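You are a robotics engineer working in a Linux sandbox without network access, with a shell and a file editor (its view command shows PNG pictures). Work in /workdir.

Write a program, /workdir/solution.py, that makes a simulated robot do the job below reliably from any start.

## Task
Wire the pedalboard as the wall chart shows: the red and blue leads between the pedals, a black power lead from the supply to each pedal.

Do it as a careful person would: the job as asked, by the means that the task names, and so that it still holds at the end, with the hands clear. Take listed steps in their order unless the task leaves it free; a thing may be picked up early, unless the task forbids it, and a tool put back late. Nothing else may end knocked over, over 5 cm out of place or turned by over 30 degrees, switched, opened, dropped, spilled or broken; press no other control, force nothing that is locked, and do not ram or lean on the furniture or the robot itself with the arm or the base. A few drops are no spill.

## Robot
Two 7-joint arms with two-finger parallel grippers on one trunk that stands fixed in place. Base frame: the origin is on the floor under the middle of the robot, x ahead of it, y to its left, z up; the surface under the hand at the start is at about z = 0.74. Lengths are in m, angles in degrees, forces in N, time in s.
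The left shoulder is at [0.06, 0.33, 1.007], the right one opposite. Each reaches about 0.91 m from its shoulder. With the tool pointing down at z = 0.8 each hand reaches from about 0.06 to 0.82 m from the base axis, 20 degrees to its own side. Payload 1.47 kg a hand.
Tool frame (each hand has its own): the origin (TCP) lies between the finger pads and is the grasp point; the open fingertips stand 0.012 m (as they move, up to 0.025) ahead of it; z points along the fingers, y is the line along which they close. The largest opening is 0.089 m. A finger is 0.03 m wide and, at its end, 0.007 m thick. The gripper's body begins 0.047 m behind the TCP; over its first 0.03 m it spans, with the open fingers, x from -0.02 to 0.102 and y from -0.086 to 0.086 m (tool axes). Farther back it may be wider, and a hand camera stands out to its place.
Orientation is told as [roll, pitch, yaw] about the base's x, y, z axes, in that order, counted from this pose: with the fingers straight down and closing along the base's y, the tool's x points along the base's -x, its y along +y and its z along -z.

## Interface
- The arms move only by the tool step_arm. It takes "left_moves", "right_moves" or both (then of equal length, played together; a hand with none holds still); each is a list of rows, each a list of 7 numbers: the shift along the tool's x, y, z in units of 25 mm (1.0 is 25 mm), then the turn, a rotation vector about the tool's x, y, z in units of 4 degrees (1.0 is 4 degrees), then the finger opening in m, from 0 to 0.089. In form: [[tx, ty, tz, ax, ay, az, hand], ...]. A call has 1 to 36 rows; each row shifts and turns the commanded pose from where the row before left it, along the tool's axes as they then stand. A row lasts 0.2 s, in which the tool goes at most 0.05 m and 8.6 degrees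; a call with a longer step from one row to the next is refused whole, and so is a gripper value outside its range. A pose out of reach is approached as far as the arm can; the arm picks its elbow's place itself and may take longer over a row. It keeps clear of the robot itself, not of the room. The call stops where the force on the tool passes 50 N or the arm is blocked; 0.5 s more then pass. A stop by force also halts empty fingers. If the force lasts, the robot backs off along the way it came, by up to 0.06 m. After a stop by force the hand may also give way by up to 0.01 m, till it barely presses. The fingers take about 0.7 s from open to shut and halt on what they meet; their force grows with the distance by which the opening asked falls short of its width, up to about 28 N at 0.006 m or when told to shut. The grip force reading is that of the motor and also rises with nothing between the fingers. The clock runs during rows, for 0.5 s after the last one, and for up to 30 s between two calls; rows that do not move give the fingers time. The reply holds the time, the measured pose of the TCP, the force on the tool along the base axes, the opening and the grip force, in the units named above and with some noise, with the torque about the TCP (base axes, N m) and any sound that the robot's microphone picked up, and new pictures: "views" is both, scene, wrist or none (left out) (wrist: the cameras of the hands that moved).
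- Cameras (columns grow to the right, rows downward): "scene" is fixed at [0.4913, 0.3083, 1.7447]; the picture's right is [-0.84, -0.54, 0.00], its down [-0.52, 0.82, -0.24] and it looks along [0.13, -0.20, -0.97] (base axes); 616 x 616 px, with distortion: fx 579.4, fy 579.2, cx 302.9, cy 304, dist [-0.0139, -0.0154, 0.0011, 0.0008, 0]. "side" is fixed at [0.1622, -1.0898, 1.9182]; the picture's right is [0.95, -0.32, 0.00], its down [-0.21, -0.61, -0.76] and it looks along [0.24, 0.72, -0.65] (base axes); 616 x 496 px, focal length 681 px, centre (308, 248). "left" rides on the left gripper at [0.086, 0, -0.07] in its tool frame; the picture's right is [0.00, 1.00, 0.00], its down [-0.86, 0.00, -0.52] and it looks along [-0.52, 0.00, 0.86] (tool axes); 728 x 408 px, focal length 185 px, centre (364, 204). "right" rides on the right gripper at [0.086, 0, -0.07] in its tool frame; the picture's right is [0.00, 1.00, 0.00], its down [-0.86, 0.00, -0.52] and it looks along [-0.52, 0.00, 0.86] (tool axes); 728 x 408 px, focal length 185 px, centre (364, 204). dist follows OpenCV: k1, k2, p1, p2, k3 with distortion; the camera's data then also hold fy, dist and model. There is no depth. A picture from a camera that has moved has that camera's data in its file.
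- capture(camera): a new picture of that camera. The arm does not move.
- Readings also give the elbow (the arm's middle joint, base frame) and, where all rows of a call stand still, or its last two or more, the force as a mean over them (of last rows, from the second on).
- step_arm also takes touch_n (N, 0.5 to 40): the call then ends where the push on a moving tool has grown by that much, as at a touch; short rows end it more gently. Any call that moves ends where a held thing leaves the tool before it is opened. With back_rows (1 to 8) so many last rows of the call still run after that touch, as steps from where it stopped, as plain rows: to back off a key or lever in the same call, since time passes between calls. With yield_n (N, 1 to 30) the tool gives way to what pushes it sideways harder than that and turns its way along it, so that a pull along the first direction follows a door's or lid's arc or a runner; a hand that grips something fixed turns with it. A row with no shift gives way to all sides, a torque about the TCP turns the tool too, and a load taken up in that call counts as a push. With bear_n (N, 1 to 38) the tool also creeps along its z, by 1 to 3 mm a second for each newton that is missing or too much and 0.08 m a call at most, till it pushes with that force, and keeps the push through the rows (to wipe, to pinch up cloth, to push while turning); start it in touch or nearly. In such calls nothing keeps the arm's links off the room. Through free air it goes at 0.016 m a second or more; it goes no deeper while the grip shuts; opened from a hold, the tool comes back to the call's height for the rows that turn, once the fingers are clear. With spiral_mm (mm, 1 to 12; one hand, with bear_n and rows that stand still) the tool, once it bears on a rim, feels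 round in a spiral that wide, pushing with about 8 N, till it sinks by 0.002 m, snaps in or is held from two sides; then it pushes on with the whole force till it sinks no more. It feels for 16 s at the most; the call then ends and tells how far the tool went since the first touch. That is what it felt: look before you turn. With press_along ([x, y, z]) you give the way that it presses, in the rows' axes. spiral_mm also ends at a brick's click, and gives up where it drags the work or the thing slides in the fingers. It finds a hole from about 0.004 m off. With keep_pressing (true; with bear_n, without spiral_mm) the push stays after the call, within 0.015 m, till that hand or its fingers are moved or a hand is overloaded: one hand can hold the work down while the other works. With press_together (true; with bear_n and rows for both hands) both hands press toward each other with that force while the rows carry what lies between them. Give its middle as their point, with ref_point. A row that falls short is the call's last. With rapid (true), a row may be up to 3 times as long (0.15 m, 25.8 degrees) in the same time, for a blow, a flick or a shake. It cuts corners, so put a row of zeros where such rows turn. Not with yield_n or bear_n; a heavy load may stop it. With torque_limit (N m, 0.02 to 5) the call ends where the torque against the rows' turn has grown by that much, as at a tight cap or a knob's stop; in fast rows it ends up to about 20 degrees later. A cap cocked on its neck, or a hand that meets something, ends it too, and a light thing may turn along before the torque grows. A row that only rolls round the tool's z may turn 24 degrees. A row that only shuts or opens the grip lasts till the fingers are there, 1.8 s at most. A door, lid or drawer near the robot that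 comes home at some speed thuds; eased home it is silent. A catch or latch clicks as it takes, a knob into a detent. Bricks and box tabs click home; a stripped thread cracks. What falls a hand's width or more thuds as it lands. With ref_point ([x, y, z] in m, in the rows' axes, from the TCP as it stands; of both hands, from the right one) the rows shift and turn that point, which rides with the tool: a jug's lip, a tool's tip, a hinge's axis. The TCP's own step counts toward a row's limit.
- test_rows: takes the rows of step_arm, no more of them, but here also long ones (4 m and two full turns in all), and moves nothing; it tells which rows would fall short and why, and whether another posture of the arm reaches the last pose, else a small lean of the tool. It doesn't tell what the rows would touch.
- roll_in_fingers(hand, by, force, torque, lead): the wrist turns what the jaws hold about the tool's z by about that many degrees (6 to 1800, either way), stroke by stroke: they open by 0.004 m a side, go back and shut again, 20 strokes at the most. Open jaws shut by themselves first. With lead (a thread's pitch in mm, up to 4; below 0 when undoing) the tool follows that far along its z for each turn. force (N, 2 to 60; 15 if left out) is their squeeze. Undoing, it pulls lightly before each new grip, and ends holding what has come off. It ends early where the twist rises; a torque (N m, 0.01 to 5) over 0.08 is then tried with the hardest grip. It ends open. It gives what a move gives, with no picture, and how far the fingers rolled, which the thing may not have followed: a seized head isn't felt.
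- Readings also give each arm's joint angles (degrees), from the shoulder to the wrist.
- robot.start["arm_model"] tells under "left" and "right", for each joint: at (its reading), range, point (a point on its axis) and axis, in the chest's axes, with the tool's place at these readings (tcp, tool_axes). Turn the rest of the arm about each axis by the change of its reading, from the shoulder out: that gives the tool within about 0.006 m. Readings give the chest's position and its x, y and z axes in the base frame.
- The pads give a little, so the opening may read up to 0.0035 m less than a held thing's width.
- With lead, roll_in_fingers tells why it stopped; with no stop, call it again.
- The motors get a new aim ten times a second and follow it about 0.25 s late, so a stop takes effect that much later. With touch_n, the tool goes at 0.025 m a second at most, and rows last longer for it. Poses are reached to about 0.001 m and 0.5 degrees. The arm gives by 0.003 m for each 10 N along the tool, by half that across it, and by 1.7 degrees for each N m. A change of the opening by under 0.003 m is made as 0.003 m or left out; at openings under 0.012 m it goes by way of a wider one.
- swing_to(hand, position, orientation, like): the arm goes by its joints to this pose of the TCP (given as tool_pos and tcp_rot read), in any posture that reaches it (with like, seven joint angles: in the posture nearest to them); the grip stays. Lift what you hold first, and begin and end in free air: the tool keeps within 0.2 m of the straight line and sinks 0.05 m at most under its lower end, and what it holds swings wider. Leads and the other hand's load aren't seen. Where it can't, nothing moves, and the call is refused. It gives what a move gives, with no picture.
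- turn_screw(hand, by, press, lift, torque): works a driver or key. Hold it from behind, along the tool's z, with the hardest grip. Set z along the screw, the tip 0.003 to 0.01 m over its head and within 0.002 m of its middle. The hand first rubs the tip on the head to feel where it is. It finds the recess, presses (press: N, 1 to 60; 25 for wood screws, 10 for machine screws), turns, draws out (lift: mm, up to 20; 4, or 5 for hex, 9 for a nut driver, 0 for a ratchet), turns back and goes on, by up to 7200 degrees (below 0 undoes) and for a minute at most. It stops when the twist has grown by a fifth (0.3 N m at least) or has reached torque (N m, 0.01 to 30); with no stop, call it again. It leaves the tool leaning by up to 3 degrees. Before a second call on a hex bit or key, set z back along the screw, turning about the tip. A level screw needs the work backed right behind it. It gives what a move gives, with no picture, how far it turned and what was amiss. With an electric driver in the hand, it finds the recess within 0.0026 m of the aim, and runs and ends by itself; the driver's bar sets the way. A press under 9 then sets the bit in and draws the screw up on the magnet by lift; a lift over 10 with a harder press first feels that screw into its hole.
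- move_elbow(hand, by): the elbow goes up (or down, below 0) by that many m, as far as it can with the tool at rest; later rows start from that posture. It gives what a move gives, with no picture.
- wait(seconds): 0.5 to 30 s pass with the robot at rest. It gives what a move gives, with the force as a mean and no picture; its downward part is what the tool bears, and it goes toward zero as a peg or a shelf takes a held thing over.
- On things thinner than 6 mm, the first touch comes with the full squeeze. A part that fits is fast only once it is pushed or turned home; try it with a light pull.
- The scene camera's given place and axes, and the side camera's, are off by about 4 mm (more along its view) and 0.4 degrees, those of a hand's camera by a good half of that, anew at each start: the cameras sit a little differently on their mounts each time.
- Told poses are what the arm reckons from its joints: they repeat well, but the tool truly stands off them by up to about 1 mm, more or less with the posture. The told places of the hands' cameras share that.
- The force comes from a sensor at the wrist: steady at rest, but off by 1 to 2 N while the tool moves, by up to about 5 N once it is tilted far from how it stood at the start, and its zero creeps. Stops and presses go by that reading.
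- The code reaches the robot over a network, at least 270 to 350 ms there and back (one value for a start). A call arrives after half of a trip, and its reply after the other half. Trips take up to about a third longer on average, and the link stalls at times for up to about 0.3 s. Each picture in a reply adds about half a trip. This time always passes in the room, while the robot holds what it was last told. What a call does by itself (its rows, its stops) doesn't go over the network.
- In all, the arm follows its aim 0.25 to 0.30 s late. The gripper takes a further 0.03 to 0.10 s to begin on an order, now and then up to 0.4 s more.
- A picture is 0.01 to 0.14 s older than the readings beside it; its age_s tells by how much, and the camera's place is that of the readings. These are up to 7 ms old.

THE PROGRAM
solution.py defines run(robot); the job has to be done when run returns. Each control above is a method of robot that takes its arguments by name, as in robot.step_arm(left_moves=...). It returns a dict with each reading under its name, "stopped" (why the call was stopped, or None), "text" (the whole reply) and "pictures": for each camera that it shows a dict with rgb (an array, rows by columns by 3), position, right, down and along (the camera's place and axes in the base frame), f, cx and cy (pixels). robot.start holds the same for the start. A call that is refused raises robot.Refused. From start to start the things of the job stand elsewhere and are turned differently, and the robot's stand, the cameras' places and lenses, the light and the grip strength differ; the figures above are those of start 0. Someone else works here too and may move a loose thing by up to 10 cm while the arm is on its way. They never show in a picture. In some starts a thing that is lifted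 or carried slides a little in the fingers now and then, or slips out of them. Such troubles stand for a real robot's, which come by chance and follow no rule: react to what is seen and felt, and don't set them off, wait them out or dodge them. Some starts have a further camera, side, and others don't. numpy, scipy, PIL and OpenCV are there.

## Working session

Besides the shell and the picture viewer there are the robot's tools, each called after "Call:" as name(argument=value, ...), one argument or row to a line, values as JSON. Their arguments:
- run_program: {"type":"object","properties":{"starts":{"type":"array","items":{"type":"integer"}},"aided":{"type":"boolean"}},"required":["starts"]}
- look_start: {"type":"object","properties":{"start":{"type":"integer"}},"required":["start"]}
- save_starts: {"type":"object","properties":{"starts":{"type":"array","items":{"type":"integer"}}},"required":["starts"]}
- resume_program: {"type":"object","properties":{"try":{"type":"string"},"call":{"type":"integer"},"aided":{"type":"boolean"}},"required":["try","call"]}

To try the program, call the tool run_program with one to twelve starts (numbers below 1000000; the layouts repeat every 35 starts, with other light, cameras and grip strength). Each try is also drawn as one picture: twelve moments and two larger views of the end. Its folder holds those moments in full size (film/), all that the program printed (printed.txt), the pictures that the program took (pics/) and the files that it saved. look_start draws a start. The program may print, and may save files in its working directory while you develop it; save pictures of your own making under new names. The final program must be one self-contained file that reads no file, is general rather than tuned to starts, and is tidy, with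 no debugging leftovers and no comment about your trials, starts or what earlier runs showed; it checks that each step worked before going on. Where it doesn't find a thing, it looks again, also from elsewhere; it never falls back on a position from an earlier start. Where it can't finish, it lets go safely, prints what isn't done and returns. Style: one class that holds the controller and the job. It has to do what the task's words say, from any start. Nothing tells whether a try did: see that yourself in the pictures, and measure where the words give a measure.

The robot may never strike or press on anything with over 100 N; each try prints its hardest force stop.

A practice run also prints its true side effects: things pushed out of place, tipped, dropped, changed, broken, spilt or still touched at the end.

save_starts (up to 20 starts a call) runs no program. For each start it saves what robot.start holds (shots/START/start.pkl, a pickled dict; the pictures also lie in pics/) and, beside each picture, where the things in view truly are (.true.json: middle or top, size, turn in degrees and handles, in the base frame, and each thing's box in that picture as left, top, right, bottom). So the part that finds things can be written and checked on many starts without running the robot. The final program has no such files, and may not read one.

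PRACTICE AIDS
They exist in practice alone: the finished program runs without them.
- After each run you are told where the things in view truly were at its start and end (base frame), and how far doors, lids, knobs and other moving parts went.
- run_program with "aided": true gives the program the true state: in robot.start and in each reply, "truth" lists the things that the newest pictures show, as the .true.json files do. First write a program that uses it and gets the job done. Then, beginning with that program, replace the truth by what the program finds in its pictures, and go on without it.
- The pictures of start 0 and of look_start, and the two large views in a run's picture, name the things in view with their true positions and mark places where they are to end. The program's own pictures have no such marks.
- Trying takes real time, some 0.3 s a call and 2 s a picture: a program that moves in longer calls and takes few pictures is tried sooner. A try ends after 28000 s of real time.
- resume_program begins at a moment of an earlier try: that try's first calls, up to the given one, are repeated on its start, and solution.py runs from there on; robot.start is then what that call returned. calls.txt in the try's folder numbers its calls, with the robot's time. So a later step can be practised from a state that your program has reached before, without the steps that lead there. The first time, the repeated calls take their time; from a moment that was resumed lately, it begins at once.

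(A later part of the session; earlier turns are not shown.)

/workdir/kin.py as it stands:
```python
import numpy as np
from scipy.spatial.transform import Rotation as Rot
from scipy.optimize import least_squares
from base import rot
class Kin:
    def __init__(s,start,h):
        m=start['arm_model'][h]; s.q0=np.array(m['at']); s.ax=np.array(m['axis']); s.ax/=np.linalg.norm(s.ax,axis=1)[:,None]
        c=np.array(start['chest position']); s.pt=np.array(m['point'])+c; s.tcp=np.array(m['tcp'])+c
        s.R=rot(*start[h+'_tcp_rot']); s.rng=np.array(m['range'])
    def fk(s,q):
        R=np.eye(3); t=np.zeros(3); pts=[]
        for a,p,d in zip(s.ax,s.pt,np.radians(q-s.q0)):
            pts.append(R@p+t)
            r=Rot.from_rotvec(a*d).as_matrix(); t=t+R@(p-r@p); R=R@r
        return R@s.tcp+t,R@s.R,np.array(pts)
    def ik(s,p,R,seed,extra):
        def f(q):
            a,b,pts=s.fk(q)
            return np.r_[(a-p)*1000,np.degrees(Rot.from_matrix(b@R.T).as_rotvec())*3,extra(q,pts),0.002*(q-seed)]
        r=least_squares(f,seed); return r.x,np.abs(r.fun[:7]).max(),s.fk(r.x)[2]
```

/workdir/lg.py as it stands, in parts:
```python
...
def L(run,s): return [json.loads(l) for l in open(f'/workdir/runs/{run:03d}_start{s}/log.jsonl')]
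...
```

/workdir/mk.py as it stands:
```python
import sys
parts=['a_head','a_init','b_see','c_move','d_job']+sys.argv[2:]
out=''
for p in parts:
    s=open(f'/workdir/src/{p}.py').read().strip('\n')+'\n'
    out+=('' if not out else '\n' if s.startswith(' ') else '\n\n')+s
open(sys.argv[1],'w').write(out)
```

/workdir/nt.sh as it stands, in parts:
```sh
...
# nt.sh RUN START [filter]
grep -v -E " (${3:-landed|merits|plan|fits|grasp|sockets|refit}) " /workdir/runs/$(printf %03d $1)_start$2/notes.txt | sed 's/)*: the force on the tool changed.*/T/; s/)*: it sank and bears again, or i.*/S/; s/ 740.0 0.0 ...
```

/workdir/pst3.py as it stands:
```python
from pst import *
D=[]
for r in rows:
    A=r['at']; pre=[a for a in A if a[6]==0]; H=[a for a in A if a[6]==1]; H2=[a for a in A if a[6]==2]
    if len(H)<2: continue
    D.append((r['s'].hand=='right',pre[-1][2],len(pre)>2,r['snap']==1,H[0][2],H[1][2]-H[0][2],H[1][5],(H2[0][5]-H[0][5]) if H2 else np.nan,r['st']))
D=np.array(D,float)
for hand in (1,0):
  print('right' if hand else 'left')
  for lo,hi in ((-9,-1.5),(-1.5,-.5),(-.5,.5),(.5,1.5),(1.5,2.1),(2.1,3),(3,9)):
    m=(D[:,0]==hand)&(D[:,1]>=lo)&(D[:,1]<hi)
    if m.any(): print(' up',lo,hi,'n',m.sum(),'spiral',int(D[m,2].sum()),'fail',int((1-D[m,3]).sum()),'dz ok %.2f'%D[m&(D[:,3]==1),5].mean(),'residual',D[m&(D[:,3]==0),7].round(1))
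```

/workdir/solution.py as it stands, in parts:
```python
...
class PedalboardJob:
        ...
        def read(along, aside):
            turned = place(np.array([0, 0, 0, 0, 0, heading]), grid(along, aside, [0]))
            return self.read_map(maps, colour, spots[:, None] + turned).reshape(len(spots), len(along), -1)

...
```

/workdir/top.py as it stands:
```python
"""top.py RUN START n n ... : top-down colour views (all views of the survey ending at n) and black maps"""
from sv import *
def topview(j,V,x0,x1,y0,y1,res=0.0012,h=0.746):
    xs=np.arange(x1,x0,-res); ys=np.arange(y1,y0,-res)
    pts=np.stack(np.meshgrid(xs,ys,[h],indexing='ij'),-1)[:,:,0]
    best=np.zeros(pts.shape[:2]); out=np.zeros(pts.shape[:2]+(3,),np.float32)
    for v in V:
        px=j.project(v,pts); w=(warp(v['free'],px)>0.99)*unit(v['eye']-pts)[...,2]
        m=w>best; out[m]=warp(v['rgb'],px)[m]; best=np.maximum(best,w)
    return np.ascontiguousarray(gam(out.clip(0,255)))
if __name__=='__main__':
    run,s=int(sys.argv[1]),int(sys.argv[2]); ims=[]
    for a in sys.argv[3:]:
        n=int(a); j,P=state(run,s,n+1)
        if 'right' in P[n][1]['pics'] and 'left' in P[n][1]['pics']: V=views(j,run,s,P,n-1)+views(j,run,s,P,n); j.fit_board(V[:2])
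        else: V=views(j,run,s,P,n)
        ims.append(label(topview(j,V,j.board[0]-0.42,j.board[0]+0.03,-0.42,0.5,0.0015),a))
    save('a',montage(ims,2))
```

Call:
run_program(
  starts=[339,175,193,206,444,479],
)

```text
start 339: the program ran to its end; ended at 748 s after 305 calls; force stops 0; side effects: none; picture: runs/040_start339/film.png
truly, at the start (base frame, m): red patch lead middle [0.615, 0.314, 0.744]; red patch plug middle [0.622, 0.422, 0.747], turned -6.0 degrees; red patch plug middle [0.609, 0.206, 0.747], turned -9.0 degrees; blue patch lead middle [0.634, -0.013, 0.744]; blue patch plug middle [0.63, 0.095, 0.747], turned 0.0 degrees; blue patch plug middle [0.637, -0.121, 0.747], turned -3.0 degrees; power lead middle [0.577, 0.097, 0.742]; power plug middle [0.575, 0.353, 0.746], turned 0.0 degrees; power plug middle [0.577, -0.159, 0.746], turned -180.0 degrees; power lead middle [0.534, 0.113, 0.742]; power plug middle [0.535, 0.369, 0.746], turned -1.0 degrees; power plug middle [0.53, -0.143, 0.746], turned 179.0 degrees; power lead middle [0.486, 0.036, 0.742]; power plug middle [0.514, 0.29, 0.746], turned -7.0 degrees; power plug middle [0.455, -0.218, 0.746], turned 173.0 degrees; polishing cloth middle [0.648, -0.315, 0.752], its own corners [[0.598, -0.215, 0.742], [0.542, -0.389, 0.741], [0.746, -0.408, 0.741], [0.739, -0.222, 0.741]], 44% lying open
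truly, at the end (base frame, m): red patch lead middle [0.622, 0.279, 0.777]; red patch plug middle [0.69, 0.264, 0.782], turned 95.0 degrees; red patch plug middle [0.686, 0.317, 0.782], turned 99.0 degrees; blue patch lead middle [0.633, 0.162, 0.777]; blue patch plug middle [0.696, 0.199, 0.782], turned -79.0 degrees; blue patch plug middle [0.701, 0.147, 0.782], turned -85.0 degrees; power lead middle [0.612, 0.144, 0.757]; power plug middle [0.675, 0.348, 0.782], turned -83.0 degrees; power plug middle [0.709, -0.044, 0.782], turned -87.0 degrees; power lead middle [0.575, 0.093, 0.757]; power plug middle [0.685, 0.231, 0.782], turned -80.0 degrees; power plug middle [0.706, -0.01, 0.782], turned -93.0 degrees; power lead middle [0.569, 0.047, 0.759]; power plug middle [0.695, 0.113, 0.782], turned -83.0 degrees; power plug middle [0.702, 0.024, 0.782], turned -86.0 degrees; polishing cloth middle [0.648, -0.315, 0.752], its own corners [[0.598, -0.215, 0.742], [0.542, -0.389, 0.741], [0.746, -0.408, 0.741], [0.739, -0.222, 0.741]], 44% lying open
All ten plugs are home.
time 747.4

start 175: the program ran to its end; ended at 699 s after 293 calls; force stops 0; side effects: none; picture: runs/040_start175/film.png
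truly, at the start (base frame, m): red patch lead middle [0.576, 0.281, 0.744]; red patch plug middle [0.593, 0.387, 0.747], turned -11.0 degrees; red patch plug middle [0.56, 0.174, 0.747], turned -14.0 degrees; blue patch lead middle [0.627, -0.052, 0.744]; blue patch plug middle [0.627, 0.056, 0.747], turned -2.0 degrees; blue patch plug middle [0.626, -0.16, 0.747], turned -6.0 degrees; power lead middle [0.536, 0.075, 0.742]; power plug middle [0.524, 0.33, 0.746], turned 2.0 degrees; power plug middle [0.546, -0.181, 0.746], turned -178.0 degrees; power lead middle [0.448, 0.054, 0.742]; power plug middle [0.46, 0.309, 0.746], turned -3.0 degrees; power plug middle [0.434, -0.202, 0.746], turned 177.0 degrees; power lead middle [0.397, 0.131, 0.742]; power plug middle [0.392, 0.387, 0.746], turned 1.0 degrees; power plug middle [0.399, -0.124, 0.746], turned -179.0 degrees; pedalboard middle [0.727, 0.088, 0.778], turned -87.0 degrees
truly, at the end (base frame, m): red patch lead middle [0.594, 0.199, 0.777]; red patch plug middle [0.661, 0.18, 0.782], turned 92.0 degrees; red patch plug middle [0.659, 0.233, 0.782], turned -94.0 degrees; blue patch lead middle [0.599, 0.08, 0.777]; blue patch plug middle [0.664, 0.115, 0.782], turned 90.0 degrees; blue patch plug middle [0.666, 0.062, 0.782], turned 96.0 degrees; power lead middle [0.578, 0.063, 0.757]; power plug middle [0.649, 0.265, 0.782], turned -84.0 degrees; power plug middle [0.667, -0.128, 0.782], turned -91.0 degrees; power lead middle [0.539, 0.014, 0.757]; power plug middle [0.654, 0.147, 0.782], turned -84.0 degrees; power plug middle [0.665, -0.095, 0.782], turned 109.0 degrees; power lead middle [0.531, -0.027, 0.759]; power plug middle [0.66, 0.029, 0.782], turned -90.0 degrees; power plug middle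 [0.664, -0.061, 0.781], turned -96.0 degrees; polishing cloth middle [0.597, -0.315, 0.752], its own corners [[0.548, -0.215, 0.742], [0.492, -0.39, 0.741], [0.696, -0.408, 0.741], [0.689, -0.222, 0.741]], 44% lying open
All ten plugs are home.
time 698.8

start 193: the program ran to its end; ended at 795 s after 317 calls; force stops 0; side effects: none; picture: runs/040_start193/film.png
truly, at the start (base frame, m): red patch lead middle [0.638, 0.269, 0.744]; red patch plug middle [0.636, 0.377, 0.747], turned -1.0 degrees; red patch plug middle [0.639, 0.161, 0.747], turned -5.0 degrees; blue patch lead middle [0.6, 0.066, 0.749]; blue patch plug middle [0.541, 0.156, 0.747], turned 32.0 degrees; blue patch plug middle [0.653, -0.028, 0.747], turned -149.0 degrees; power lead middle [0.579, 0.135, 0.742]; power plug middle [0.547, 0.389, 0.746], turned 6.0 degrees; power plug middle [0.607, -0.12, 0.746], turned -169.0 degrees; power lead middle [0.44, 0.231, 0.743]; power plug middle [0.416, 0.486, 0.746], turned 6.0 degrees; power plug middle [0.465, -0.023, 0.746], turned -172.0 degrees; power lead middle [0.48, 0.205, 0.742]; power plug middle [0.529, 0.456, 0.746], turned -11.0 degrees; power plug middle [0.428, -0.045, 0.746], turned 169.0 degrees
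truly, at the end (base frame, m): red patch lead middle [0.615, 0.281, 0.777]; red patch plug middle [0.681, 0.258, 0.782], turned 88.0 degrees; red patch plug middle [0.683, 0.31, 0.782], turned 88.0 degrees; blue patch lead middle [0.609, 0.17, 0.782]; blue patch plug middle [0.679, 0.192, 0.782], turned -93.0 degrees; blue patch plug middle [0.676, 0.14, 0.782], turned -91.0 degrees; power lead middle [0.589, 0.148, 0.757]; power plug middle [0.676, 0.343, 0.782], turned -87.0 degrees; power plug middle [0.662, -0.05, 0.782], turned -117.0 degrees; power lead middle [0.547, 0.101, 0.76]; power plug middle [0.667, 0.107, 0.781], turned 88.0 degrees; power plug middle [0.664, 0.017, 0.782], turned 87.0 degrees; power lead middle [0.545, 0.113, 0.758]; power plug middle [0.671, 0.225, 0.782], turned -87.0 degrees; power plug middle [0.663, -0.017, 0.782], turned -95.0 degrees; polishing cloth middle [0.598, -0.265, 0.752], its own corners [[0.548, -0.165, 0.742], [0.492, -0.339, 0.741], [0.696, -0.358, 0.741], [0.689, -0.172, 0.741]], 44% lying open
All ten plugs are home.
time 794.8

start 206: the program ran to its end; ended at 885 s after 345 calls; force stops 0; side effects: none; picture: runs/040_start206/film.png
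truly, at the start (base frame, m): red patch lead middle [0.544, 0.313, 0.744]; red patch plug middle [0.548, 0.42, 0.747], turned -5.0 degrees; red patch plug middle [0.539, 0.205, 0.747], turned -8.0 degrees; blue patch lead middle [0.549, -0.039, 0.744]; blue patch plug middle [0.548, 0.069, 0.747], turned -2.0 degrees; blue patch plug middle [0.55, -0.147, 0.747], turned -5.0 degrees; power lead middle [0.452, 0.054, 0.742]; power plug middle [0.472, 0.309, 0.746], turned -3.0 degrees; power plug middle [0.427, -0.201, 0.746], turned 176.0 degrees; power lead middle [0.451, 0.13, 0.743]; power plug middle [0.463, 0.385, 0.746], turned -2.0 degrees; power plug middle [0.442, -0.125, 0.746], turned 176.0 degrees; power lead middle [0.365, 0.14, 0.742]; power plug middle [0.377, 0.396, 0.746], turned -3.0 degrees; power plug middle [0.351, -0.115, 0.746], turned 177.0 degrees; pedalboard middle [0.668, 0.136, 0.778], turned -83.0 degrees
truly, at the end (base frame, m): red patch lead middle [0.538, 0.238, 0.778]; red patch plug middle [0.605, 0.224, 0.782], turned 95.0 degrees; red patch plug middle [0.601, 0.276, 0.782], turned 98.0 degrees; blue patch lead middle [0.548, 0.121, 0.777]; blue patch plug middle [0.612, 0.159, 0.782], turned 91.0 degrees; blue patch plug middle [0.616, 0.106, 0.782], turned 99.0 degrees; power lead middle [0.525, 0.103, 0.758]; power plug middle [0.589, 0.308, 0.782], turned -82.0 degrees; power plug middle [0.626, -0.084, 0.782], turned -88.0 degrees; power lead middle [0.514, 0.079, 0.758]; power plug middle [0.6, 0.191, 0.782], turned 95.0 degrees; power plug middle [0.623, -0.051, 0.782], turned 92.0 degrees; power lead middle [0.485, 0.012, 0.757]; power plug middle [0.611, 0.073, 0.781], turned -78.0 degrees; power plug middle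 [0.62, -0.017, 0.782], turned -113.0 degrees; polishing cloth middle [0.547, -0.315, 0.752], its own corners [[0.498, -0.215, 0.742], [0.442, -0.39, 0.741], [0.646, -0.408, 0.741], [0.639, -0.222, 0.741]], 44% lying open
Setback: the plug did not snap into compressor IN
All ten plugs are home.
time 885.3

start 444: the program ran to its end; ended at 774 s after 327 calls; force stops 2, the hardest at 50 N; side effects: none; picture: runs/040_start444/film.png
truly, at the start (base frame, m): red patch lead middle [0.616, 0.314, 0.744]; red patch plug middle [0.622, 0.421, 0.747], turned -6.0 degrees; red patch plug middle [0.609, 0.206, 0.747], turned -9.0 degrees; blue patch lead middle [0.634, -0.013, 0.744]; blue patch plug middle [0.63, 0.095, 0.747], turned 0.0 degrees; blue patch plug middle [0.637, -0.121, 0.747], turned -3.0 degrees; power lead middle [0.577, 0.097, 0.742]; power plug middle [0.575, 0.353, 0.746], turned 0.0 degrees; power plug middle [0.577, -0.159, 0.746], turned -180.0 degrees; power lead middle [0.534, 0.113, 0.742]; power plug middle [0.535, 0.368, 0.746], turned -1.0 degrees; power plug middle [0.53, -0.143, 0.746], turned 179.0 degrees; power lead middle [0.486, 0.036, 0.742]; power plug middle [0.514, 0.29, 0.746], turned -7.0 degrees; power plug middle [0.455, -0.218, 0.746], turned 173.0 degrees
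truly, at the end (base frame, m): red patch lead middle [0.64, 0.286, 0.778]; red patch plug middle [0.707, 0.267, 0.782], turned 92.0 degrees; red patch plug middle [0.706, 0.319, 0.782], turned -102.0 degrees; blue patch lead middle [0.645, 0.168, 0.777]; blue patch plug middle [0.71, 0.201, 0.782], turned -83.0 degrees; blue patch plug middle [0.712, 0.149, 0.782], turned -88.0 degrees; power lead middle [0.623, 0.151, 0.757]; power plug middle [0.697, 0.351, 0.782], turned -85.0 degrees; power plug middle [0.71, -0.042, 0.782], turned -91.0 degrees; power lead middle [0.584, 0.102, 0.757]; power plug middle [0.701, 0.234, 0.782], turned -83.0 degrees; power plug middle [0.709, -0.008, 0.782], turned -89.0 degrees; power lead middle [0.577, 0.054, 0.759]; power plug middle [0.705, 0.116, 0.781], turned -86.0 degrees; power plug middle [0.708, 0.026, 0.782], turned -88.0 degrees; polishing cloth middle [0.647, -0.315, 0.752], its own corners [[0.598, -0.215, 0.742], [0.542, -0.39, 0.741], [0.746, -0.408, 0.741], [0.739, -0.222, 0.741]], 44% lying open
Setback: the plug did not snap into compressor IN
All ten plugs are home.
time 774.1

start 479: the program ran to its end; ended at 772 s after 309 calls; force stops 0; side effects: none; picture: runs/040_start479/film.png
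truly, at the start (base frame, m): red patch lead middle [0.616, 0.314, 0.744]; red patch plug middle [0.622, 0.421, 0.747], turned -6.0 degrees; red patch plug middle [0.609, 0.206, 0.747], turned -9.0 degrees; blue patch lead middle [0.634, -0.013, 0.744]; blue patch plug middle [0.63, 0.095, 0.747], turned 0.0 degrees; blue patch plug middle [0.637, -0.121, 0.747], turned -3.0 degrees; power lead middle [0.577, 0.097, 0.742]; power plug middle [0.575, 0.353, 0.746], turned 0.0 degrees; power plug middle [0.577, -0.159, 0.746], turned -180.0 degrees; power lead middle [0.534, 0.113, 0.742]; power plug middle [0.535, 0.368, 0.746], turned -1.0 degrees; power plug middle [0.53, -0.143, 0.746], turned 179.0 degrees; power lead middle [0.486, 0.036, 0.742]; power plug middle [0.514, 0.29, 0.746], turned -7.0 degrees; power plug middle [0.455, -0.218, 0.746], turned 173.0 degrees; polishing cloth middle [0.647, -0.315, 0.752], its own corners [[0.598, -0.215, 0.742], [0.542, -0.39, 0.741], [0.746, -0.408, 0.741], [0.739, -0.222, 0.741]], 44% lying open
truly, at the end (base frame, m): red patch lead middle [0.621, 0.279, 0.777]; red patch plug middle [0.689, 0.263, 0.782], turned -83.0 degrees; red patch plug middle [0.685, 0.316, 0.782], turned -86.0 degrees; blue patch lead middle [0.632, 0.161, 0.777]; blue patch plug middle [0.696, 0.198, 0.782], turned -80.0 degrees; blue patch plug middle [0.7, 0.146, 0.782], turned -85.0 degrees; power lead middle [0.612, 0.144, 0.757]; power plug middle [0.674, 0.347, 0.782], turned -83.0 degrees; power plug middle [0.709, -0.044, 0.782], turned -87.0 degrees; power lead middle [0.575, 0.092, 0.758]; power plug middle [0.684, 0.23, 0.782], turned -83.0 degrees; power plug middle [0.706, -0.011, 0.782], turned -85.0 degrees; power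 lead middle [0.57, 0.046, 0.759]; power plug middle [0.695, 0.113, 0.782], turned -83.0 degrees; power plug middle [0.703, 0.023, 0.782], turned -85.0 degrees; polishing cloth middle [0.647, -0.315, 0.752], its own corners [[0.598, -0.215, 0.742], [0.542, -0.39, 0.741], [0.746, -0.408, 0.741], [0.739, -0.222, 0.741]], 44% lying open
All ten plugs are home.
time 772.0
```

```bash
cd /workdir && python pst3.py 'runs/040' | head -20; for s in 444 206; do awk '/socket compressor IN/{f=1} /socket compressor OUT/{f=0} f' runs/040_start$s/notes.txt | grep -v -E " (fit|watch|eased|merits|fits|landed|follower) " | cut -c1-130 | sed 's/: the force on the tool changed/T/; s/: it sank and bears again, or i/S/' | uniq; echo; done; python - <<'E'
import glob,math,numpy as np
D=[]
for f in sorted(glob.glob('/workdir/runs/0[34]*_start*/notes.txt')):
    B=[[float(x) for x in l.replace('[',' ').replace(']',' ').split()[3:9]] for l in open(f) if l.split()[2]=='sockets']
    if len(B)>9: D.append((round(math.dist(B[0][:2],B[-1][:2]),1),round(B[-1][5]-B[0][5],1),f[14:26]))
print(sorted(D)[::-1][:10],np.median([d[0] for d in D]))
E
```

```text
right
 up -9 -1.5 n 1 spiral 1 fail 0 dz ok 0.30 residual []
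 up -0.5 0.5 n 2 spiral 2 fail 0 dz ok 0.15 residual []
 up 0.5 1.5 n 9 spiral 9 fail 0 dz ok 0.01 residual []
 up 1.5 2.1 n 1 spiral 1 fail 0 dz ok 0.30 residual []
 up 2.1 3 n 2 spiral 2 fail 1 dz ok 0.20 residual [-2.]
 up 3 9 n 2 spiral 2 fail 0 dz ok -0.30 residual []
left
 up -9 -1.5 n 2 spiral 2 fail 0 dz ok 0.10 residual []
 up -1.5 -0.5 n 1 spiral 1 fail 0 dz ok 0.20 residual []
 up -0.5 0.5 n 8 spiral 8 fail 0 dz ok -0.04 residual []
 up 0.5 1.5 n 4 spiral 4 fail 0 dz ok -0.07 residual []
 up 2.1 3 n 3 spiral 3 fail 0 dz ok 0.03 residual []
37 t=100 socket compressor IN
37 t=100 plan [519.3 212.5 747.0 0.0 0.0 234.0] left [  0.   0. 180.] True
43 t=116 grasp [519.3 215.5 748.8 0.0 7.5 234.0] 0.0136
45 t=122 refit [759.6 176.3 740.0 0.0 0.0 4.8] [-2.4 1.4 0.0 0.0 0.0 -0.2]
47 t=126 at [-1.9  0.6 -0.2] [-0.4 -0.3 -0.1]  T 
48 t=131 at [ 6.7  1.2 -2.9] [-0.8  0.2 -0.3]  Ss
50 t=134 at [ 7.8  1.2 -2. ] [ 2.3 -0.8 -2.1]  T 
55 t=144 holding [-1.5 -3.1 19.6]
55 t=144 at [ 6.5  1.1 -1.8] [ 0.  -0.6 -0.5]  
57 t=146 at [26.1  2.1 -1.8] [-24.3  -0.7   8. ]  
58 t=147 holding [-1.7 -3.2 19.8]
58 t=147 at [27.4  2.1 -1.7] [ 6.7  1.  -2.7]  
60 t=149 at [30.5  2.2 -1. ] [-20.5   0.1   4.2]  
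61 t=150 holding [-0.6 -2.6 19.3]
61 t=150 at [30.5  2.1 -1.1] [2.  2.  0.3]  
63 t=152 at [33.4  2.6 -1.1] [-0.2  1.1  1.4]  ): the force on the tool passed 
65 t=155 at [33.   2.4 -1. ] [-1.4  1.4  2.9]  T 
65 t=155 drawn [ 0.03301711  0.00240732 -0.00099081]
68 t=160 SETBACK the plug did not snap into compressor IN
72 t=172 sockets [773.8 175.9 740.0 0.0 0.0 2.4] 5/0.87 17/0.77
72 t=172 socket compressor IN
74 t=177 refit [770.1 175.4 740.0 0.0 0.0 2.3] [-3.5 -0.2 0.0 0.0 0.0 -0.1]
77 t=184 grasp [678.0 264.9 780.7 -0.0 -3.0 2.3] 0.0136
83 t=195 holding [-2.2 -2.7 20.6]
83 t=195 at [16.4  1.4 -0.1] [ 1.1  0.  -1.6]  
85 t=197 at [29.4  1.8 -0.8] [-12.6  -0.4   1.2]  
93 t=216 sockets [775.5 175.0 740.0 0.0 0.0 2.0] 5/0.89 5/0.72

36 t=96 socket compressor IN
36 t=96 plan [396.2 200.5 747.0 0.0 0.0 216.0] left [  0.   0. 180.] True
42 t=114 grasp [399.2 200.5 748.8 0.0 7.5 216.0] 0.0136
44 t=121 refit [667.0 139.1 740.0 0.0 0.0 7.1] [-0.3 -0.2 0.0 0.0 0.0 -0.3]
46 t=125 at [-2.7 -0.9 -0.2] [-0.9 -0.2  0. ]  T 
47 t=131 at [ 6.2 -1.4 -2.8] [-1.2 -0.8 -0.3]  Ss
49 t=134 at [ 7.6 -1.5 -2.3] [ 0.2  0.5 -2.5]  T 
53 t=143 holding [-4.3 -4.7 20. ]
53 t=143 at [ 7.2 -1.6 -2.2] [ 1.8 -0.1 -1.1]  
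55 t=145 at [26.2 -0.8 -2.6] [-19.7   0.5   1.8]  
57 t=148 holding [-2.2 -3.3 21.8]
57 t=148 at [27.5 -0.7 -2.4] [ 2.4  1.6 -2.1]  
59 t=150 at [29.9 -0.6 -2. ] [-21.9   0.6   4. ]  
60 t=151 holding [-1.6 -3.  21.6]
60 t=151 at [29.9 -0.6 -2.1] [-1.7  1.6 -1.4]  
62 t=153 at [32.3 -0.5 -1.9] [-22.6   2.1   4.6]  
64 t=156 at [32.2 -0.4 -1.6] [-0.8  1.3 -0.1]  T 
64 t=156 drawn [ 0.03223968 -0.00035169 -0.00158662]
67 t=162 SETBACK the plug did not snap into compressor IN
71 t=174 sockets [677.7 139.0 740.0 0.0 0.0 5.4] 6/0.81 11/0.80
71 t=174 socket compressor IN
73 t=180 refit [675.8 139.1 740.0 0.0 0.0 5.1] [-1.4 0.9 0.0 0.0 0.0 -0.4]
76 t=187 grasp [580.9 224.2 780.7 -0.0 -3.0 5.1] 0.0136
81 t=197 holding [-2.7 -3.  18.8]
81 t=197 at [17.7 -1.5 -0.1] [ 0.1 -0.2 -2. ]  
83 t=199 at [29.7 -1.6 -0.8] [-10.5  -0.2  -1.4] snap 
91 t=219 sockets [679.2 138.3 740.0 0.0 0.0 5.0] 4/0.63 4/0.67

[(18.3, -2.9, '040_start444'), (17.3, 3.5, '036_start339'), (15.0, -0.9, '031_start182'), (12.7, -2.2, '032_start191'), (12.5, -1.4, '040_start206'), (12.3, -2.1, '030_start190'), (12.2, -1.9, '036_start418'), (11.5, 3.0, '031_start175'), (10.5, -0.5, '034_start294'), (10.3, 1.6, '032_start224')] 4.6
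```

```bash
cd /workdir && python - <<'E'
from lg import L
G=L(40,444)
for e in G:
    if 55<=e['n']<=66 or (e['stopped'] and '50' in e['stopped']): print(e['n'],list(e['args'])[:3],'R',e['right_tool_pos'],e['right_wrist_force'],'L',e['left_tool_pos'],e['left_wrist_force'],e.get('heard'),e['stopped'])
E
grep -l "passed 50" runs/0[34]*/log.jsonl
```

```text
55 ['right_moves', 'views'] R [0.7412, 0.0145, 0.8275] [-1.5, -3.1, 19.6] L [0.6484, 0.2615, 0.8006] [0.0, -0.6, -0.5] None None
56 ['left_moves', 'views'] R [0.7412, 0.0145, 0.8275] [-1.5, -3.2, 19.6] L [0.6453, 0.2614, 0.8006] [1.0, -0.7, -1.7] None None
57 ['left_moves', 'views'] R [0.7411, 0.0148, 0.8275] [-2.3, -4.3, 22.1] L [0.6682, 0.264, 0.8007] [-24.3, -0.7, 8.0] None None
58 ['left_moves', 'views'] R [0.7412, 0.0149, 0.8275] [-1.7, -3.2, 19.8] L [0.6692, 0.2641, 0.8007] [6.7, 1.0, -2.7] None None
59 ['left_moves', 'views'] R [0.7412, 0.0149, 0.8275] [-1.9, -3.4, 20.2] L [0.6691, 0.2641, 0.8008] [10.5, 1.1, -4.2] None None
60 ['left_moves', 'views'] R [0.7413, 0.0149, 0.8276] [1.3, -2.1, 18.3] L [0.6724, 0.2645, 0.8014] [-20.5, 0.1, 4.2] None None
61 ['left_moves', 'views'] R [0.7413, 0.015, 0.8275] [-0.6, -2.6, 19.3] L [0.6723, 0.2645, 0.8013] [2.0, 2.0, 0.3] None None
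62 ['left_moves', 'views'] R [0.7413, 0.015, 0.8275] [-1.3, -2.9, 19.8] L [0.6722, 0.2645, 0.8012] [10.0, 2.0, -2.4] None None
63 ['left_moves', 'views'] R [0.7419, 0.015, 0.8284] [-1.5, -0.6, 2.3] L [0.6753, 0.2652, 0.8013] [-0.2, 1.1, 1.4] None stopped in row 1 (right hand): the force on the tool passed its limit at 50 N (the readings are from after the stop); the commanded pose is now the measured one
64 ['left_moves', 'views'] R [0.742, 0.0149, 0.8284] [-1.4, -0.5, 2.9] L [0.6752, 0.2651, 0.8011] [1.9, 2.2, 1.6] None None
65 ['left_moves', 'views', 'touch_n'] R [0.7419, 0.0148, 0.8285] [0.1, -0.4, 0.5] L [0.6748, 0.2649, 0.8014] [-1.4, 1.4, 2.9] None stopped in row 3 (left hand): the force on the tool changed by as much as was asked; the commanded pose now lies on the row's line, as far along as the tool got
66 ['left_moves'] R [0.742, 0.0149, 0.8285] [-0.3, -0.7, 0.2] L [0.6748, 0.2634, 0.8] [0.4, -0.3, 0.0] None None
259 ['left_moves', 'views'] R [0.7529, 0.0148, 0.8283] [-1.1, -1.1, 2.0] L [0.6915, 0.2334, 0.8026] [0.5, -1.1, 0.3] snap stopped in row 1 (right hand): the force on the tool passed its limit at 50 N (the readings are from after the stop); the commanded pose is now the measured one
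```

```bash
cd /workdir && cp -r src src_v9 && python mk.py solution.py dev1 slip && python -c "import ast;ast.parse(open('solution.py').read())"
```

```text
(no output)
```

Call:
run_program(
  starts=[339,455,468,476,492,503],
)

```text
start 339: the program ran to its end; ended at 809 s after 337 calls; force stops 1, the hardest at 50 N; side effects: none; picture: runs/041_start339/film.png
truly, at the start (base frame, m): red patch lead middle [0.615, 0.314, 0.744]; red patch plug middle [0.622, 0.422, 0.747], turned -6.0 degrees; red patch plug middle [0.609, 0.206, 0.747], turned -9.0 degrees; blue patch lead middle [0.634, -0.013, 0.744]; blue patch plug middle [0.63, 0.095, 0.747], turned 0.0 degrees; blue patch plug middle [0.637, -0.121, 0.747], turned -3.0 degrees; power lead middle [0.577, 0.097, 0.742]; power plug middle [0.575, 0.353, 0.746], turned 0.0 degrees; power plug middle [0.577, -0.159, 0.746], turned -180.0 degrees; power lead middle [0.534, 0.113, 0.742]; power plug middle [0.535, 0.369, 0.746], turned -1.0 degrees; power plug middle [0.53, -0.143, 0.746], turned 179.0 degrees; power lead middle [0.486, 0.036, 0.742]; power plug middle [0.514, 0.29, 0.746], turned -7.0 degrees; power plug middle [0.455, -0.218, 0.746], turned 173.0 degrees; polishing cloth middle [0.648, -0.315, 0.752], its own corners [[0.598, -0.215, 0.742], [0.542, -0.389, 0.741], [0.746, -0.408, 0.741], [0.739, -0.222, 0.741]], 44% lying open
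truly, at the end (base frame, m): red patch lead middle [0.621, 0.282, 0.778]; red patch plug middle [0.689, 0.265, 0.782], turned 95.0 degrees; red patch plug middle [0.685, 0.318, 0.782], turned -88.0 degrees; blue patch lead middle [0.63, 0.164, 0.777]; blue patch plug middle [0.694, 0.2, 0.782], turned -83.0 degrees; blue patch plug middle [0.698, 0.148, 0.782], turned -86.0 degrees; power lead middle [0.61, 0.146, 0.757]; power plug middle [0.674, 0.35, 0.782], turned -83.0 degrees; power plug middle [0.704, -0.043, 0.782], turned -88.0 degrees; power lead middle [0.572, 0.096, 0.757]; power plug middle [0.683, 0.232, 0.782], turned -82.0 degrees; power plug middle [0.701, -0.009, 0.782], turned -87.0 degrees; power lead middle [0.566, 0.049, 0.758]; power plug middle [0.692, 0.115, 0.782], turned -80.0 degrees; power plug middle [0.699, 0.025, 0.781], turned -99.0 degrees; polishing cloth middle [0.648, -0.315, 0.752], its own corners [[0.598, -0.215, 0.742], [0.542, -0.389, 0.741], [0.746, -0.408, 0.741], [0.739, -0.222, 0.741]], 44% lying open
Setback: the red plug slipped out of the fingers
Setback: the blue plug slipped out of the fingers
Setback: the black plug slipped out of the fingers
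All ten plugs are home.
time 808.7

start 455: the program ran to its end; ended at 834 s after 340 calls; force stops 0; side effects: none; picture: runs/041_start455/film.png
truly, at the start (base frame, m): red patch lead middle [0.576, 0.281, 0.744]; red patch plug middle [0.593, 0.387, 0.747], turned -11.0 degrees; red patch plug middle [0.56, 0.174, 0.747], turned -14.0 degrees; blue patch lead middle [0.627, -0.052, 0.744]; blue patch plug middle [0.627, 0.056, 0.747], turned -2.0 degrees; blue patch plug middle [0.626, -0.16, 0.747], turned -6.0 degrees; power lead middle [0.536, 0.075, 0.742]; power plug middle [0.524, 0.33, 0.746], turned 2.0 degrees; power plug middle [0.546, -0.181, 0.746], turned -178.0 degrees; power lead middle [0.448, 0.054, 0.742]; power plug middle [0.46, 0.309, 0.746], turned -3.0 degrees; power plug middle [0.434, -0.202, 0.746], turned 177.0 degrees; power lead middle [0.397, 0.131, 0.742]; power plug middle [0.392, 0.387, 0.746], turned 1.0 degrees; power plug middle [0.399, -0.124, 0.746], turned -179.0 degrees; pedalboard middle [0.727, 0.088, 0.778], turned -87.0 degrees
truly, at the end (base frame, m): red patch lead middle [0.587, 0.202, 0.781]; red patch plug middle [0.654, 0.232, 0.782], turned -88.0 degrees; red patch plug middle [0.656, 0.18, 0.782], turned -86.0 degrees; blue patch lead middle [0.595, 0.08, 0.778]; blue patch plug middle [0.66, 0.114, 0.782], turned 91.0 degrees; blue patch plug middle [0.662, 0.062, 0.782], turned -87.0 degrees; power lead middle [0.575, 0.063, 0.757]; power plug middle [0.644, 0.264, 0.782], turned -80.0 degrees; power plug middle [0.663, -0.129, 0.782], turned 94.0 degrees; power lead middle [0.535, 0.013, 0.757]; power plug middle [0.65, 0.147, 0.782], turned -85.0 degrees; power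 plug middle [0.662, -0.095, 0.782], turned 141.0 degrees; power lead middle [0.527, -0.028, 0.758]; power plug middle [0.656, 0.029, 0.781], turned -82.0 degrees; power plug middle [0.66, -0.061, 0.781], turned -93.0 degrees; polishing cloth middle [0.597, -0.315, 0.752], its own corners [[0.548, -0.215, 0.742], [0.492, -0.39, 0.741], [0.696, -0.408, 0.741], [0.689, -0.222, 0.741]], 44% lying open
Setback: the red plug slipped out of the fingers
Setback: the blue plug slipped out of the fingers
Setback: the black plug slipped out of the fingers
All ten plugs are home.
time 833.5

start 468: the program ran to its end; ended at 821 s after 333 calls; force stops 0; side effects: none; picture: runs/041_start468/film.png
truly, at the start (base frame, m): red patch lead middle [0.537, 0.347, 0.744]; red patch plug middle [0.559, 0.452, 0.747], turned -14.0 degrees; red patch plug middle [0.514, 0.241, 0.747], turned -20.0 degrees; blue patch lead middle [0.546, -0.028, 0.744]; blue patch plug middle [0.567, 0.078, 0.747], turned -13.0 degrees; blue patch plug middle [0.526, -0.134, 0.747], turned -16.0 degrees; power lead middle [0.476, 0.137, 0.742]; power plug middle [0.475, 0.39, 0.746], turned 5.0 degrees; power plug middle [0.468, -0.116, 0.746], turned 179.0 degrees; power lead middle [0.484, 0.202, 0.743]; power plug middle [0.439, 0.454, 0.746], turned 7.0 degrees; power plug middle [0.5, -0.049, 0.746], turned 167.0 degrees; power lead middle [0.387, 0.12, 0.742]; power plug middle [0.375, 0.376, 0.746], turned 3.0 degrees; power plug middle [0.397, -0.135, 0.746], turned -177.0 degrees; pedalboard middle [0.662, 0.139, 0.778], turned -90.0 degrees
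truly, at the end (base frame, m): red patch lead middle [0.531, 0.257, 0.777]; red patch plug middle [0.597, 0.235, 0.782], turned -89.0 degrees; red patch plug middle [0.598, 0.287, 0.782], turned -92.0 degrees; blue patch lead middle [0.53, 0.138, 0.777]; blue patch plug middle [0.596, 0.117, 0.782], turned 90.0 degrees; blue patch plug middle [0.597, 0.169, 0.782], turned 90.0 degrees; power lead middle [0.437, 0.135, 0.742]; power plug middle [0.452, 0.388, 0.746], turned -12.0 degrees; power plug middle [0.469, -0.117, 0.746], turned 6.0 degrees; power lead middle [0.438, -0.028, 0.751]; power plug middle [0.458, 0.172, 0.746], turned -14.0 degrees; power plug middle [0.587, -0.074, 0.782], turned 91.0 degrees; power lead middle [0.359, 0.118, 0.742]; power plug middle [0.376, 0.372, 0.746], turned -8.0 degrees; power plug middle [0.396, -0.131, 0.746], turned -158.0 degrees; polishing cloth middle [0.548, -0.265, 0.752], its own corners [[0.498, -0.165, 0.742], [0.442, -0.339, 0.741], [0.646, -0.358, 0.741], [0.639, -0.172, 0.741]], 44% lying open
Setback: the red plug slipped out of the fingers
Setback: the red plug slipped out of the fingers
Setback: the blue plug slipped out of the fingers
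Setback: the black plug is no longer there
Setback: the black plug is no longer there
Setback: the black plug is no longer there
Setback: the grip on the black plug is 0.0 mm wide
Setback: the black plug is no longer there
Setback: the black plug is no longer there
Setback: the black plug is no longer there
Setback: the grip on the black plug is 0.0 mm wide
Setback: the grip on the black plug is 0.8 mm wide
Not done: no plug is home in tuner 9V, supply 2, compressor 9V, supply 1, overdrive 9V
time 820.6

start 476: the program ran to its end; ended at 949 s after 388 calls; force stops 0; side effects: none; picture: runs/041_start476/film.png
truly, at the start (base frame, m): red patch lead middle [0.613, 0.319, 0.744]; red patch plug middle [0.602, 0.426, 0.747], turned 4.0 degrees; red patch plug middle [0.623, 0.211, 0.747], turned -173.0 degrees; blue patch lead middle [0.585, -0.008, 0.744]; blue patch plug middle [0.6, 0.099, 0.747], turned -10.0 degrees; blue patch plug middle [0.57, -0.115, 0.747], turned -14.0 degrees; power lead middle [0.608, 0.076, 0.742]; power plug middle [0.605, 0.332, 0.746], turned -1.0 degrees; power plug middle [0.609, -0.18, 0.746], turned -180.0 degrees; power lead middle [0.542, 0.077, 0.742]; power plug middle [0.556, 0.332, 0.746], turned -3.0 degrees; power plug middle [0.525, -0.179, 0.746], turned 177.0 degrees; power lead middle [0.472, 0.157, 0.742]; power plug middle [0.488, 0.412, 0.746], turned -4.0 degrees; power plug middle [0.454, -0.098, 0.746], turned 176.0 degrees; polishing cloth middle [0.598, -0.315, 0.752], its own corners [[0.548, -0.215, 0.742], [0.492, -0.389, 0.741], [0.696, -0.408, 0.741], [0.689, -0.222, 0.741]], 44% lying open
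truly, at the end (base frame, m): red patch lead middle [0.603, 0.236, 0.777]; red patch plug middle [0.668, 0.269, 0.782], turned 91.0 degrees; red patch plug middle [0.67, 0.216, 0.782], turned 93.0 degrees; blue patch lead middle [0.608, 0.116, 0.777]; blue patch plug middle [0.673, 0.151, 0.782], turned -87.0 degrees; blue patch plug middle [0.674, 0.098, 0.782], turned -88.0 degrees; power lead middle [0.582, 0.059, 0.763]; power plug middle [0.667, 0.065, 0.782], turned 92.0 degrees; power plug middle [0.671, -0.025, 0.782], turned 92.0 degrees; power lead middle [0.584, 0.1, 0.758]; power plug middle [0.659, 0.301, 0.782], turned -84.0 degrees; power plug middle [0.673, -0.092, 0.782], turned -107.0 degrees; power lead middle [0.545, 0.058, 0.757]; power plug middle [0.663, 0.183, 0.782], turned -84.0 degrees; power plug middle [0.672, -0.059, 0.782], turned 98.0 degrees; polishing cloth middle [0.598, -0.315, 0.752], its own corners [[0.548, -0.215, 0.742], [0.492, -0.389, 0.741], [0.696, -0.408, 0.741], [0.689, -0.222, 0.741]], 44% lying open
Setback: the red plug slipped out of the fingers
Setback: the red plug cannot be gripped where it lies
Setback: the red plug slipped out of the fingers
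Setback: the red plug slipped out of the fingers
All ten plugs are home.
time 948.5

start 492: the program ran to its end; ended at 940 s after 373 calls; force stops 0; side effects: none; picture: runs/041_start492/film.png
truly, at the start (base frame, m): red patch lead middle [0.497, 0.33, 0.744]; red patch plug middle [0.497, 0.438, 0.747], turned -2.0 degrees; red patch plug middle [0.497, 0.222, 0.747], turned -5.0 degrees; blue patch lead middle [0.477, 0.023, 0.744]; blue patch plug middle [0.463, 0.13, 0.747], turned 5.0 degrees; blue patch plug middle [0.491, -0.084, 0.747], turned 2.0 degrees; power lead middle [0.437, 0.175, 0.742]; power plug middle [0.419, 0.431, 0.746], turned 4.0 degrees; power plug middle [0.452, -0.08, 0.746], turned -176.0 degrees; power lead middle [0.383, 0.203, 0.742]; power plug middle [0.379, 0.459, 0.746], turned 1.0 degrees; power plug middle [0.385, -0.052, 0.746], turned -179.0 degrees; power lead middle [0.32, 0.179, 0.742]; power plug middle [0.311, 0.434, 0.746], turned 2.0 degrees; power plug middle [0.327, -0.077, 0.746], turned -178.0 degrees; pedalboard middle [0.6, 0.177, 0.778], turned -93.0 degrees
truly, at the end (base frame, m): red patch lead middle [0.476, 0.299, 0.777]; red patch plug middle [0.541, 0.274, 0.782], turned 87.0 degrees; red patch plug middle [0.544, 0.327, 0.782], turned 90.0 degrees; blue patch lead middle [0.469, 0.182, 0.779]; blue patch plug middle [0.537, 0.209, 0.782], turned -93.0 degrees; blue patch plug middle [0.534, 0.157, 0.782], turned -92.0 degrees; power lead middle [0.448, 0.167, 0.757]; power plug middle [0.537, 0.36, 0.782], turned -89.0 degrees; power plug middle [0.516, -0.033, 0.782], turned 90.0 degrees; power lead middle [0.391, 0.075, 0.758]; power plug middle [0.524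, 0.124, 0.782], turned -86.0 degrees; power plug middle [0.52, 0.034, 0.782], turned 165.0 degrees; power lead middle [0.403, 0.121, 0.758]; power plug middle [0.531, 0.242, 0.782], turned -90.0 degrees; power plug middle [0.518, 0.001, 0.782], turned -100.0 degrees; pedalboard middle [0.603, 0.176, 0.778], turned -93.0 degrees
Setback: the blue plug slipped out of the fingers
Setback: the blue plug slipped out of the fingers
Setback: the blue plug slipped out of the fingers
All ten plugs are home.
time 939.8

start 503: the program ran to its end; ended at 787 s after 320 calls; force stops 0; side effects: none; picture: runs/041_start503/film.png
truly, at the start (base frame, m): red patch lead middle [0.537, 0.347, 0.744]; red patch plug middle [0.559, 0.452, 0.747], turned -14.0 degrees; red patch plug middle [0.514, 0.241, 0.747], turned -20.0 degrees; blue patch lead middle [0.546, -0.028, 0.744]; blue patch plug middle [0.567, 0.078, 0.747], turned -13.0 degrees; blue patch plug middle [0.526, -0.134, 0.747], turned -16.0 degrees; power lead middle [0.476, 0.137, 0.742]; power plug middle [0.475, 0.39, 0.746], turned 5.0 degrees; power plug middle [0.468, -0.116, 0.746], turned 179.0 degrees; power lead middle [0.484, 0.202, 0.743]; power plug middle [0.439, 0.454, 0.746], turned 7.0 degrees; power plug middle [0.5, -0.049, 0.746], turned 167.0 degrees; power lead middle [0.387, 0.12, 0.742]; power plug middle [0.375, 0.376, 0.746], turned 3.0 degrees; power plug middle [0.397, -0.135, 0.746], turned -177.0 degrees; polishing cloth middle [0.548, -0.265, 0.752], its own corners [[0.498, -0.165, 0.742], [0.442, -0.339, 0.741], [0.646, -0.358, 0.741], [0.639, -0.172, 0.741]], 44% lying open
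truly, at the end (base frame, m): red patch lead middle [0.53, 0.254, 0.779]; red patch plug middle [0.597, 0.233, 0.782], turned 91.0 degrees; red patch plug middle [0.596, 0.285, 0.782], turned 90.0 degrees; blue patch lead middle [0.532, 0.136, 0.777]; blue patch plug middle [0.598, 0.167, 0.782], turned 89.0 degrees; blue patch plug middle [0.598, 0.115, 0.782], turned 92.0 degrees; power lead middle [0.469, 0.071, 0.758]; power plug middle [0.589, 0.2, 0.782], turned -88.0 degrees; power plug middle [0.592, -0.042, 0.782], turned 127.0 degrees; power lead middle [0.511, 0.12, 0.757]; power plug middle [0.588, 0.318, 0.782], turned -87.0 degrees; power plug middle [0.592, -0.075, 0.782], turned 98.0 degrees; power lead middle [0.46, 0.029, 0.759]; power plug middle [0.59, 0.082, 0.782], turned -87.0 degrees; power plug middle [0.592, -0.008, 0.782], turned -92.0 degrees; polishing cloth middle [0.548, -0.265, 0.752], its own corners [[0.498, -0.165, 0.742], [0.442, -0.339, 0.741], [0.647, -0.358, 0.741], [0.639, -0.172, 0.741]], 44% lying open
Setback: the red plug slipped out of the fingers
Setback: the black plug slipped out of the fingers
All ten plugs are home.
time 787.0
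```

```bash
cd /workdir && awk '/socket supply 3/{f=1} f' runs/041_start468/notes.txt | grep -v -E " (fit|eased|at|holding|refit|landed) " | cut -c1-200 | awk '!($3=="watch" && $10<0.45)' | head -60
```

```text
170 t=421 socket supply 3
170 t=421 merits (499 -48) 4.55 (467 -120) 4.22 (397 -134) 3.98 (436 70) 3.02 (428 93) 2.94 (367 -387) 2.86 (454 41) 2.43 (449 385) 2.22 (433 439) 2.17 (376 374) 1.99
170 t=421 plan [499.4 -48.5 746.0 0.0 0.0 294.0] right [  0.   0. 180.] True
173 t=430 fits [499.4 -48.5 746.0 0.0 0.0 294.0] [498.0 -47.2 746.0 0.0 0.0 288.0] 0.7532409
176 t=437 grasp [498.0 -47.2 746.0 0.0 0.0 288.0] 0.0120
181 t=446 watch [427.4 419.5 746.0 0.0 0.0 84.0] 0.98148125 -0.06616483 0.5019
181 t=446 watch [449.9 385.0 746.0 0.0 0.0 72.0] 0.9780271 0.96254915 0.4651
181 t=446 watch [218.9 329.5 746.0 0.0 0.0 90.0] 0.94198155 0.9342678 0.4906
181 t=446 watch [374.9 370.0 746.0 0.0 0.0 84.0] 0.89863056 0.943352 0.4632
181 t=446 watch [218.9 -33.5 746.0 0.0 0.0 90.0] 0.8530648 0.8634699 0.2766
181 t=446 watch [218.9 167.5 746.0 0.0 0.0 270.0] 0.70516735 0.883753 0.3672
181 t=446 watch [218.9 -188.0 746.0 0.0 0.0 270.0] 0.7005008 0.95131654 0.2942
181 t=446 watch [398.9 -134.0 746.0 0.0 0.0 282.0] 0.6822143 0.91853774 0.1084
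181 t=446 watch [427.4 325.0 746.0 0.0 0.0 84.0] 0.6806451 0.3934319 0.4083
181 t=446 watch [469.4 -113.0 746.0 0.0 0.0 114.0] 0.60545015 -0.10236923 0.0414
181 t=446 follower [427.4 419.5 746.0 0.0 0.0 84.0] 0.0640
183 t=454 watch [449.9 385.0 746.0 0.0 0.0 72.0] 0.9557161 0.96254915 0.5408
183 t=454 watch [218.9 331.0 746.0 0.0 0.0 90.0] 0.9502934 0.9343621 0.5567
183 t=454 watch [374.9 370.0 746.0 0.0 0.0 84.0] 0.9341459 0.943352 0.5371
183 t=454 watch [218.9 -33.5 746.0 0.0 0.0 90.0] 0.8651346 0.8634699 0.2984
183 t=454 watch [458.9 -0.5 746.0 0.0 0.0 84.0] 0.70766145 0.074030995 0.1572
183 t=454 watch [218.9 -186.5 746.0 0.0 0.0 270.0] 0.7060583 0.95274705 0.2748
183 t=454 watch [218.9 167.5 746.0 0.0 0.0 270.0] 0.7033895 0.883753 0.4219
183 t=454 watch [467.9 -113.0 746.0 0.0 0.0 84.0] 0.6979852 -0.1951279 0.0476
183 t=454 watch [398.9 -134.0 746.0 0.0 0.0 282.0] 0.6832628 0.91853774 0.0951
183 t=454 watch [427.4 275.5 746.0 0.0 0.0 114.0] 0.61584914 -0.080440186 0.4345
183 t=454 follower [427.4 275.5 746.0 0.0 0.0 114.0] -0.0711
202 t=500 sockets [664.2 139.4 740.0 0.0 0.0 -0.4] 4/0.80 4/0.70 5/0.93 4/0.93 2/0.65
202 t=500 socket tuner 9V
202 t=500 merits (428 280) 4.24 (425 341) 2.37 (437 96) 1.52 (467 -120) 1.28 (220 -141) 0.55 (220 -237) 0.31 (221 -323) -0.02 (449 385) -0.28 (376 373) -0.60 (398 -137) -1.81
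202 t=500 plan [428.7 280.0 746.0 0.0 0.0 114.0] left [  0.   0. 180.] True
206 t=512 SETBACK the black plug is no longer there
210 t=521 sockets [663.8 139.4 740.0 0.0 0.0 -0.5] 4/0.54 3/0.73 4/0.90 4/0.93 2/0.78 -0/-0.26
210 t=521 socket tuner 9V
210 t=521 merits (426 281) 3.65 (425 341) 2.42 (437 95) 1.37 (468 -122) 1.19 (218 -129) 0.81 (218 -219) 0.21 (449 383) -0.27 (375 371) -0.60 (398 -137) -1.78 (218 328) -1.79
210 t=521 plan [426.8 281.5 746.0 0.0 0.0 114.0] left [  0.   0. 180.] True
214 t=532 SETBACK the black plug is no longer there
218 t=542 sockets [663.5 139.9 740.0 0.0 0.0 -0.4] 5/0.85 3/0.69 3/0.95 4/0.93 2/0.71 3/-0.30
218 t=542 socket tuner 9V
218 t=542 merits (427 281) 2.92 (424 343) 2.41 (468 -120) 1.33 (436 87) 1.17 (451 1) 0.58 (471 -37) 0.09 (361 -393) 0.04 (450 385) -0.27 (375 374) -0.60 (397 -134) -1.73
218 t=542 pull [428.0 281.5 746.0 0.0 0.0 114.0] [441.6 233.7 746.0 0.0 0.0 99.0] left 27
221 t=552 pulling [-0.0 0.3 -0.8 -0.1 0.0 -0.1]
222 t=553 pulling 0.0024
224 t=559 pulled [-0.3 -0.4 12.4 -0.1 -0.1 -0.1] 0.0020
230 t=571 sockets [664.0 139.6 740.0 0.0 0.0 -0.5] 4/0.75 4/0.67 4/0.92 4/0.95 2/0.68 4/-0.30
230 t=571 socket tuner 9V
230 t=571 merits (420 281) 1.96 (435 92) 1.48 (467 -122) 1.28 (219 308) 0.91 (219 -140) 0.58 (219 -237) 0.28 (219 -264) 0.07 (450 386) -0.19 (375 373) -0.70 (396 -134) -1.78
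230 t=571 plan [441.5 216.8 746.0 0.0 0.0 101.8] left [  0.   0. 180.] True
234 t=583 SETBACK the black plug is no longer there
238 t=592 sockets [664.0 139.2 740.0 0.0 0.0 -0.6] 4/0.54 4/0.76 4/0.93 4/0.92 2/0.73 0/-0.29
238 t=592 socket tuner 9V
238 t=592 merits (431 241) 3.03 (421 281) 1.98 (434 90) 1.44 (469 -122) 1.16 (218 -131) 0.68 (218 -214) 0.17 (449 383) -0.36 (376 371) -0.69 (397 -134) -1.71 (218 332) -1.90
238 t=592 plan [431.5 241.0 746.0 0.0 0.0 72.0] left [  0.   0. 180.] True
241 t=601 fits [431.5 241.0 746.0 0.0 0.0 72.0] [429.2 233.6 746.0 0.0 0.0 72.0] 0.46153477
244 t=608 grasp [429.2 233.6 746.0 0.0 0.0 72.0] 0.0016
247 t=612 grasp [429.2 233.6 746.0 0.0 0.0 72.0] 0.0000
249 t=616 SETBACK the grip on the black plug is 0.0 mm wide
253 t=626 sockets [663.6 139.5 740.0 0.0 0.0 -0.3] 4/0.87 3/0.63 3/0.95 4/0.92 3/0.65 4/-0.29
253 t=626 socket tuner 9V
253 t=626 merits (431 242) 3.34 (425 87) 1.51 (443 137) 1.42 (429 111) 1.41 (468 -120) 1.33 (423 283) 0.91 (360 -393) -0.03 (452 386) -0.28 (375 373) -0.60 (398 -134) -1.75
```

```bash
cd /workdir && python top.py 041 468 170 202 230 253 && echo ok
```

```text
ok
```

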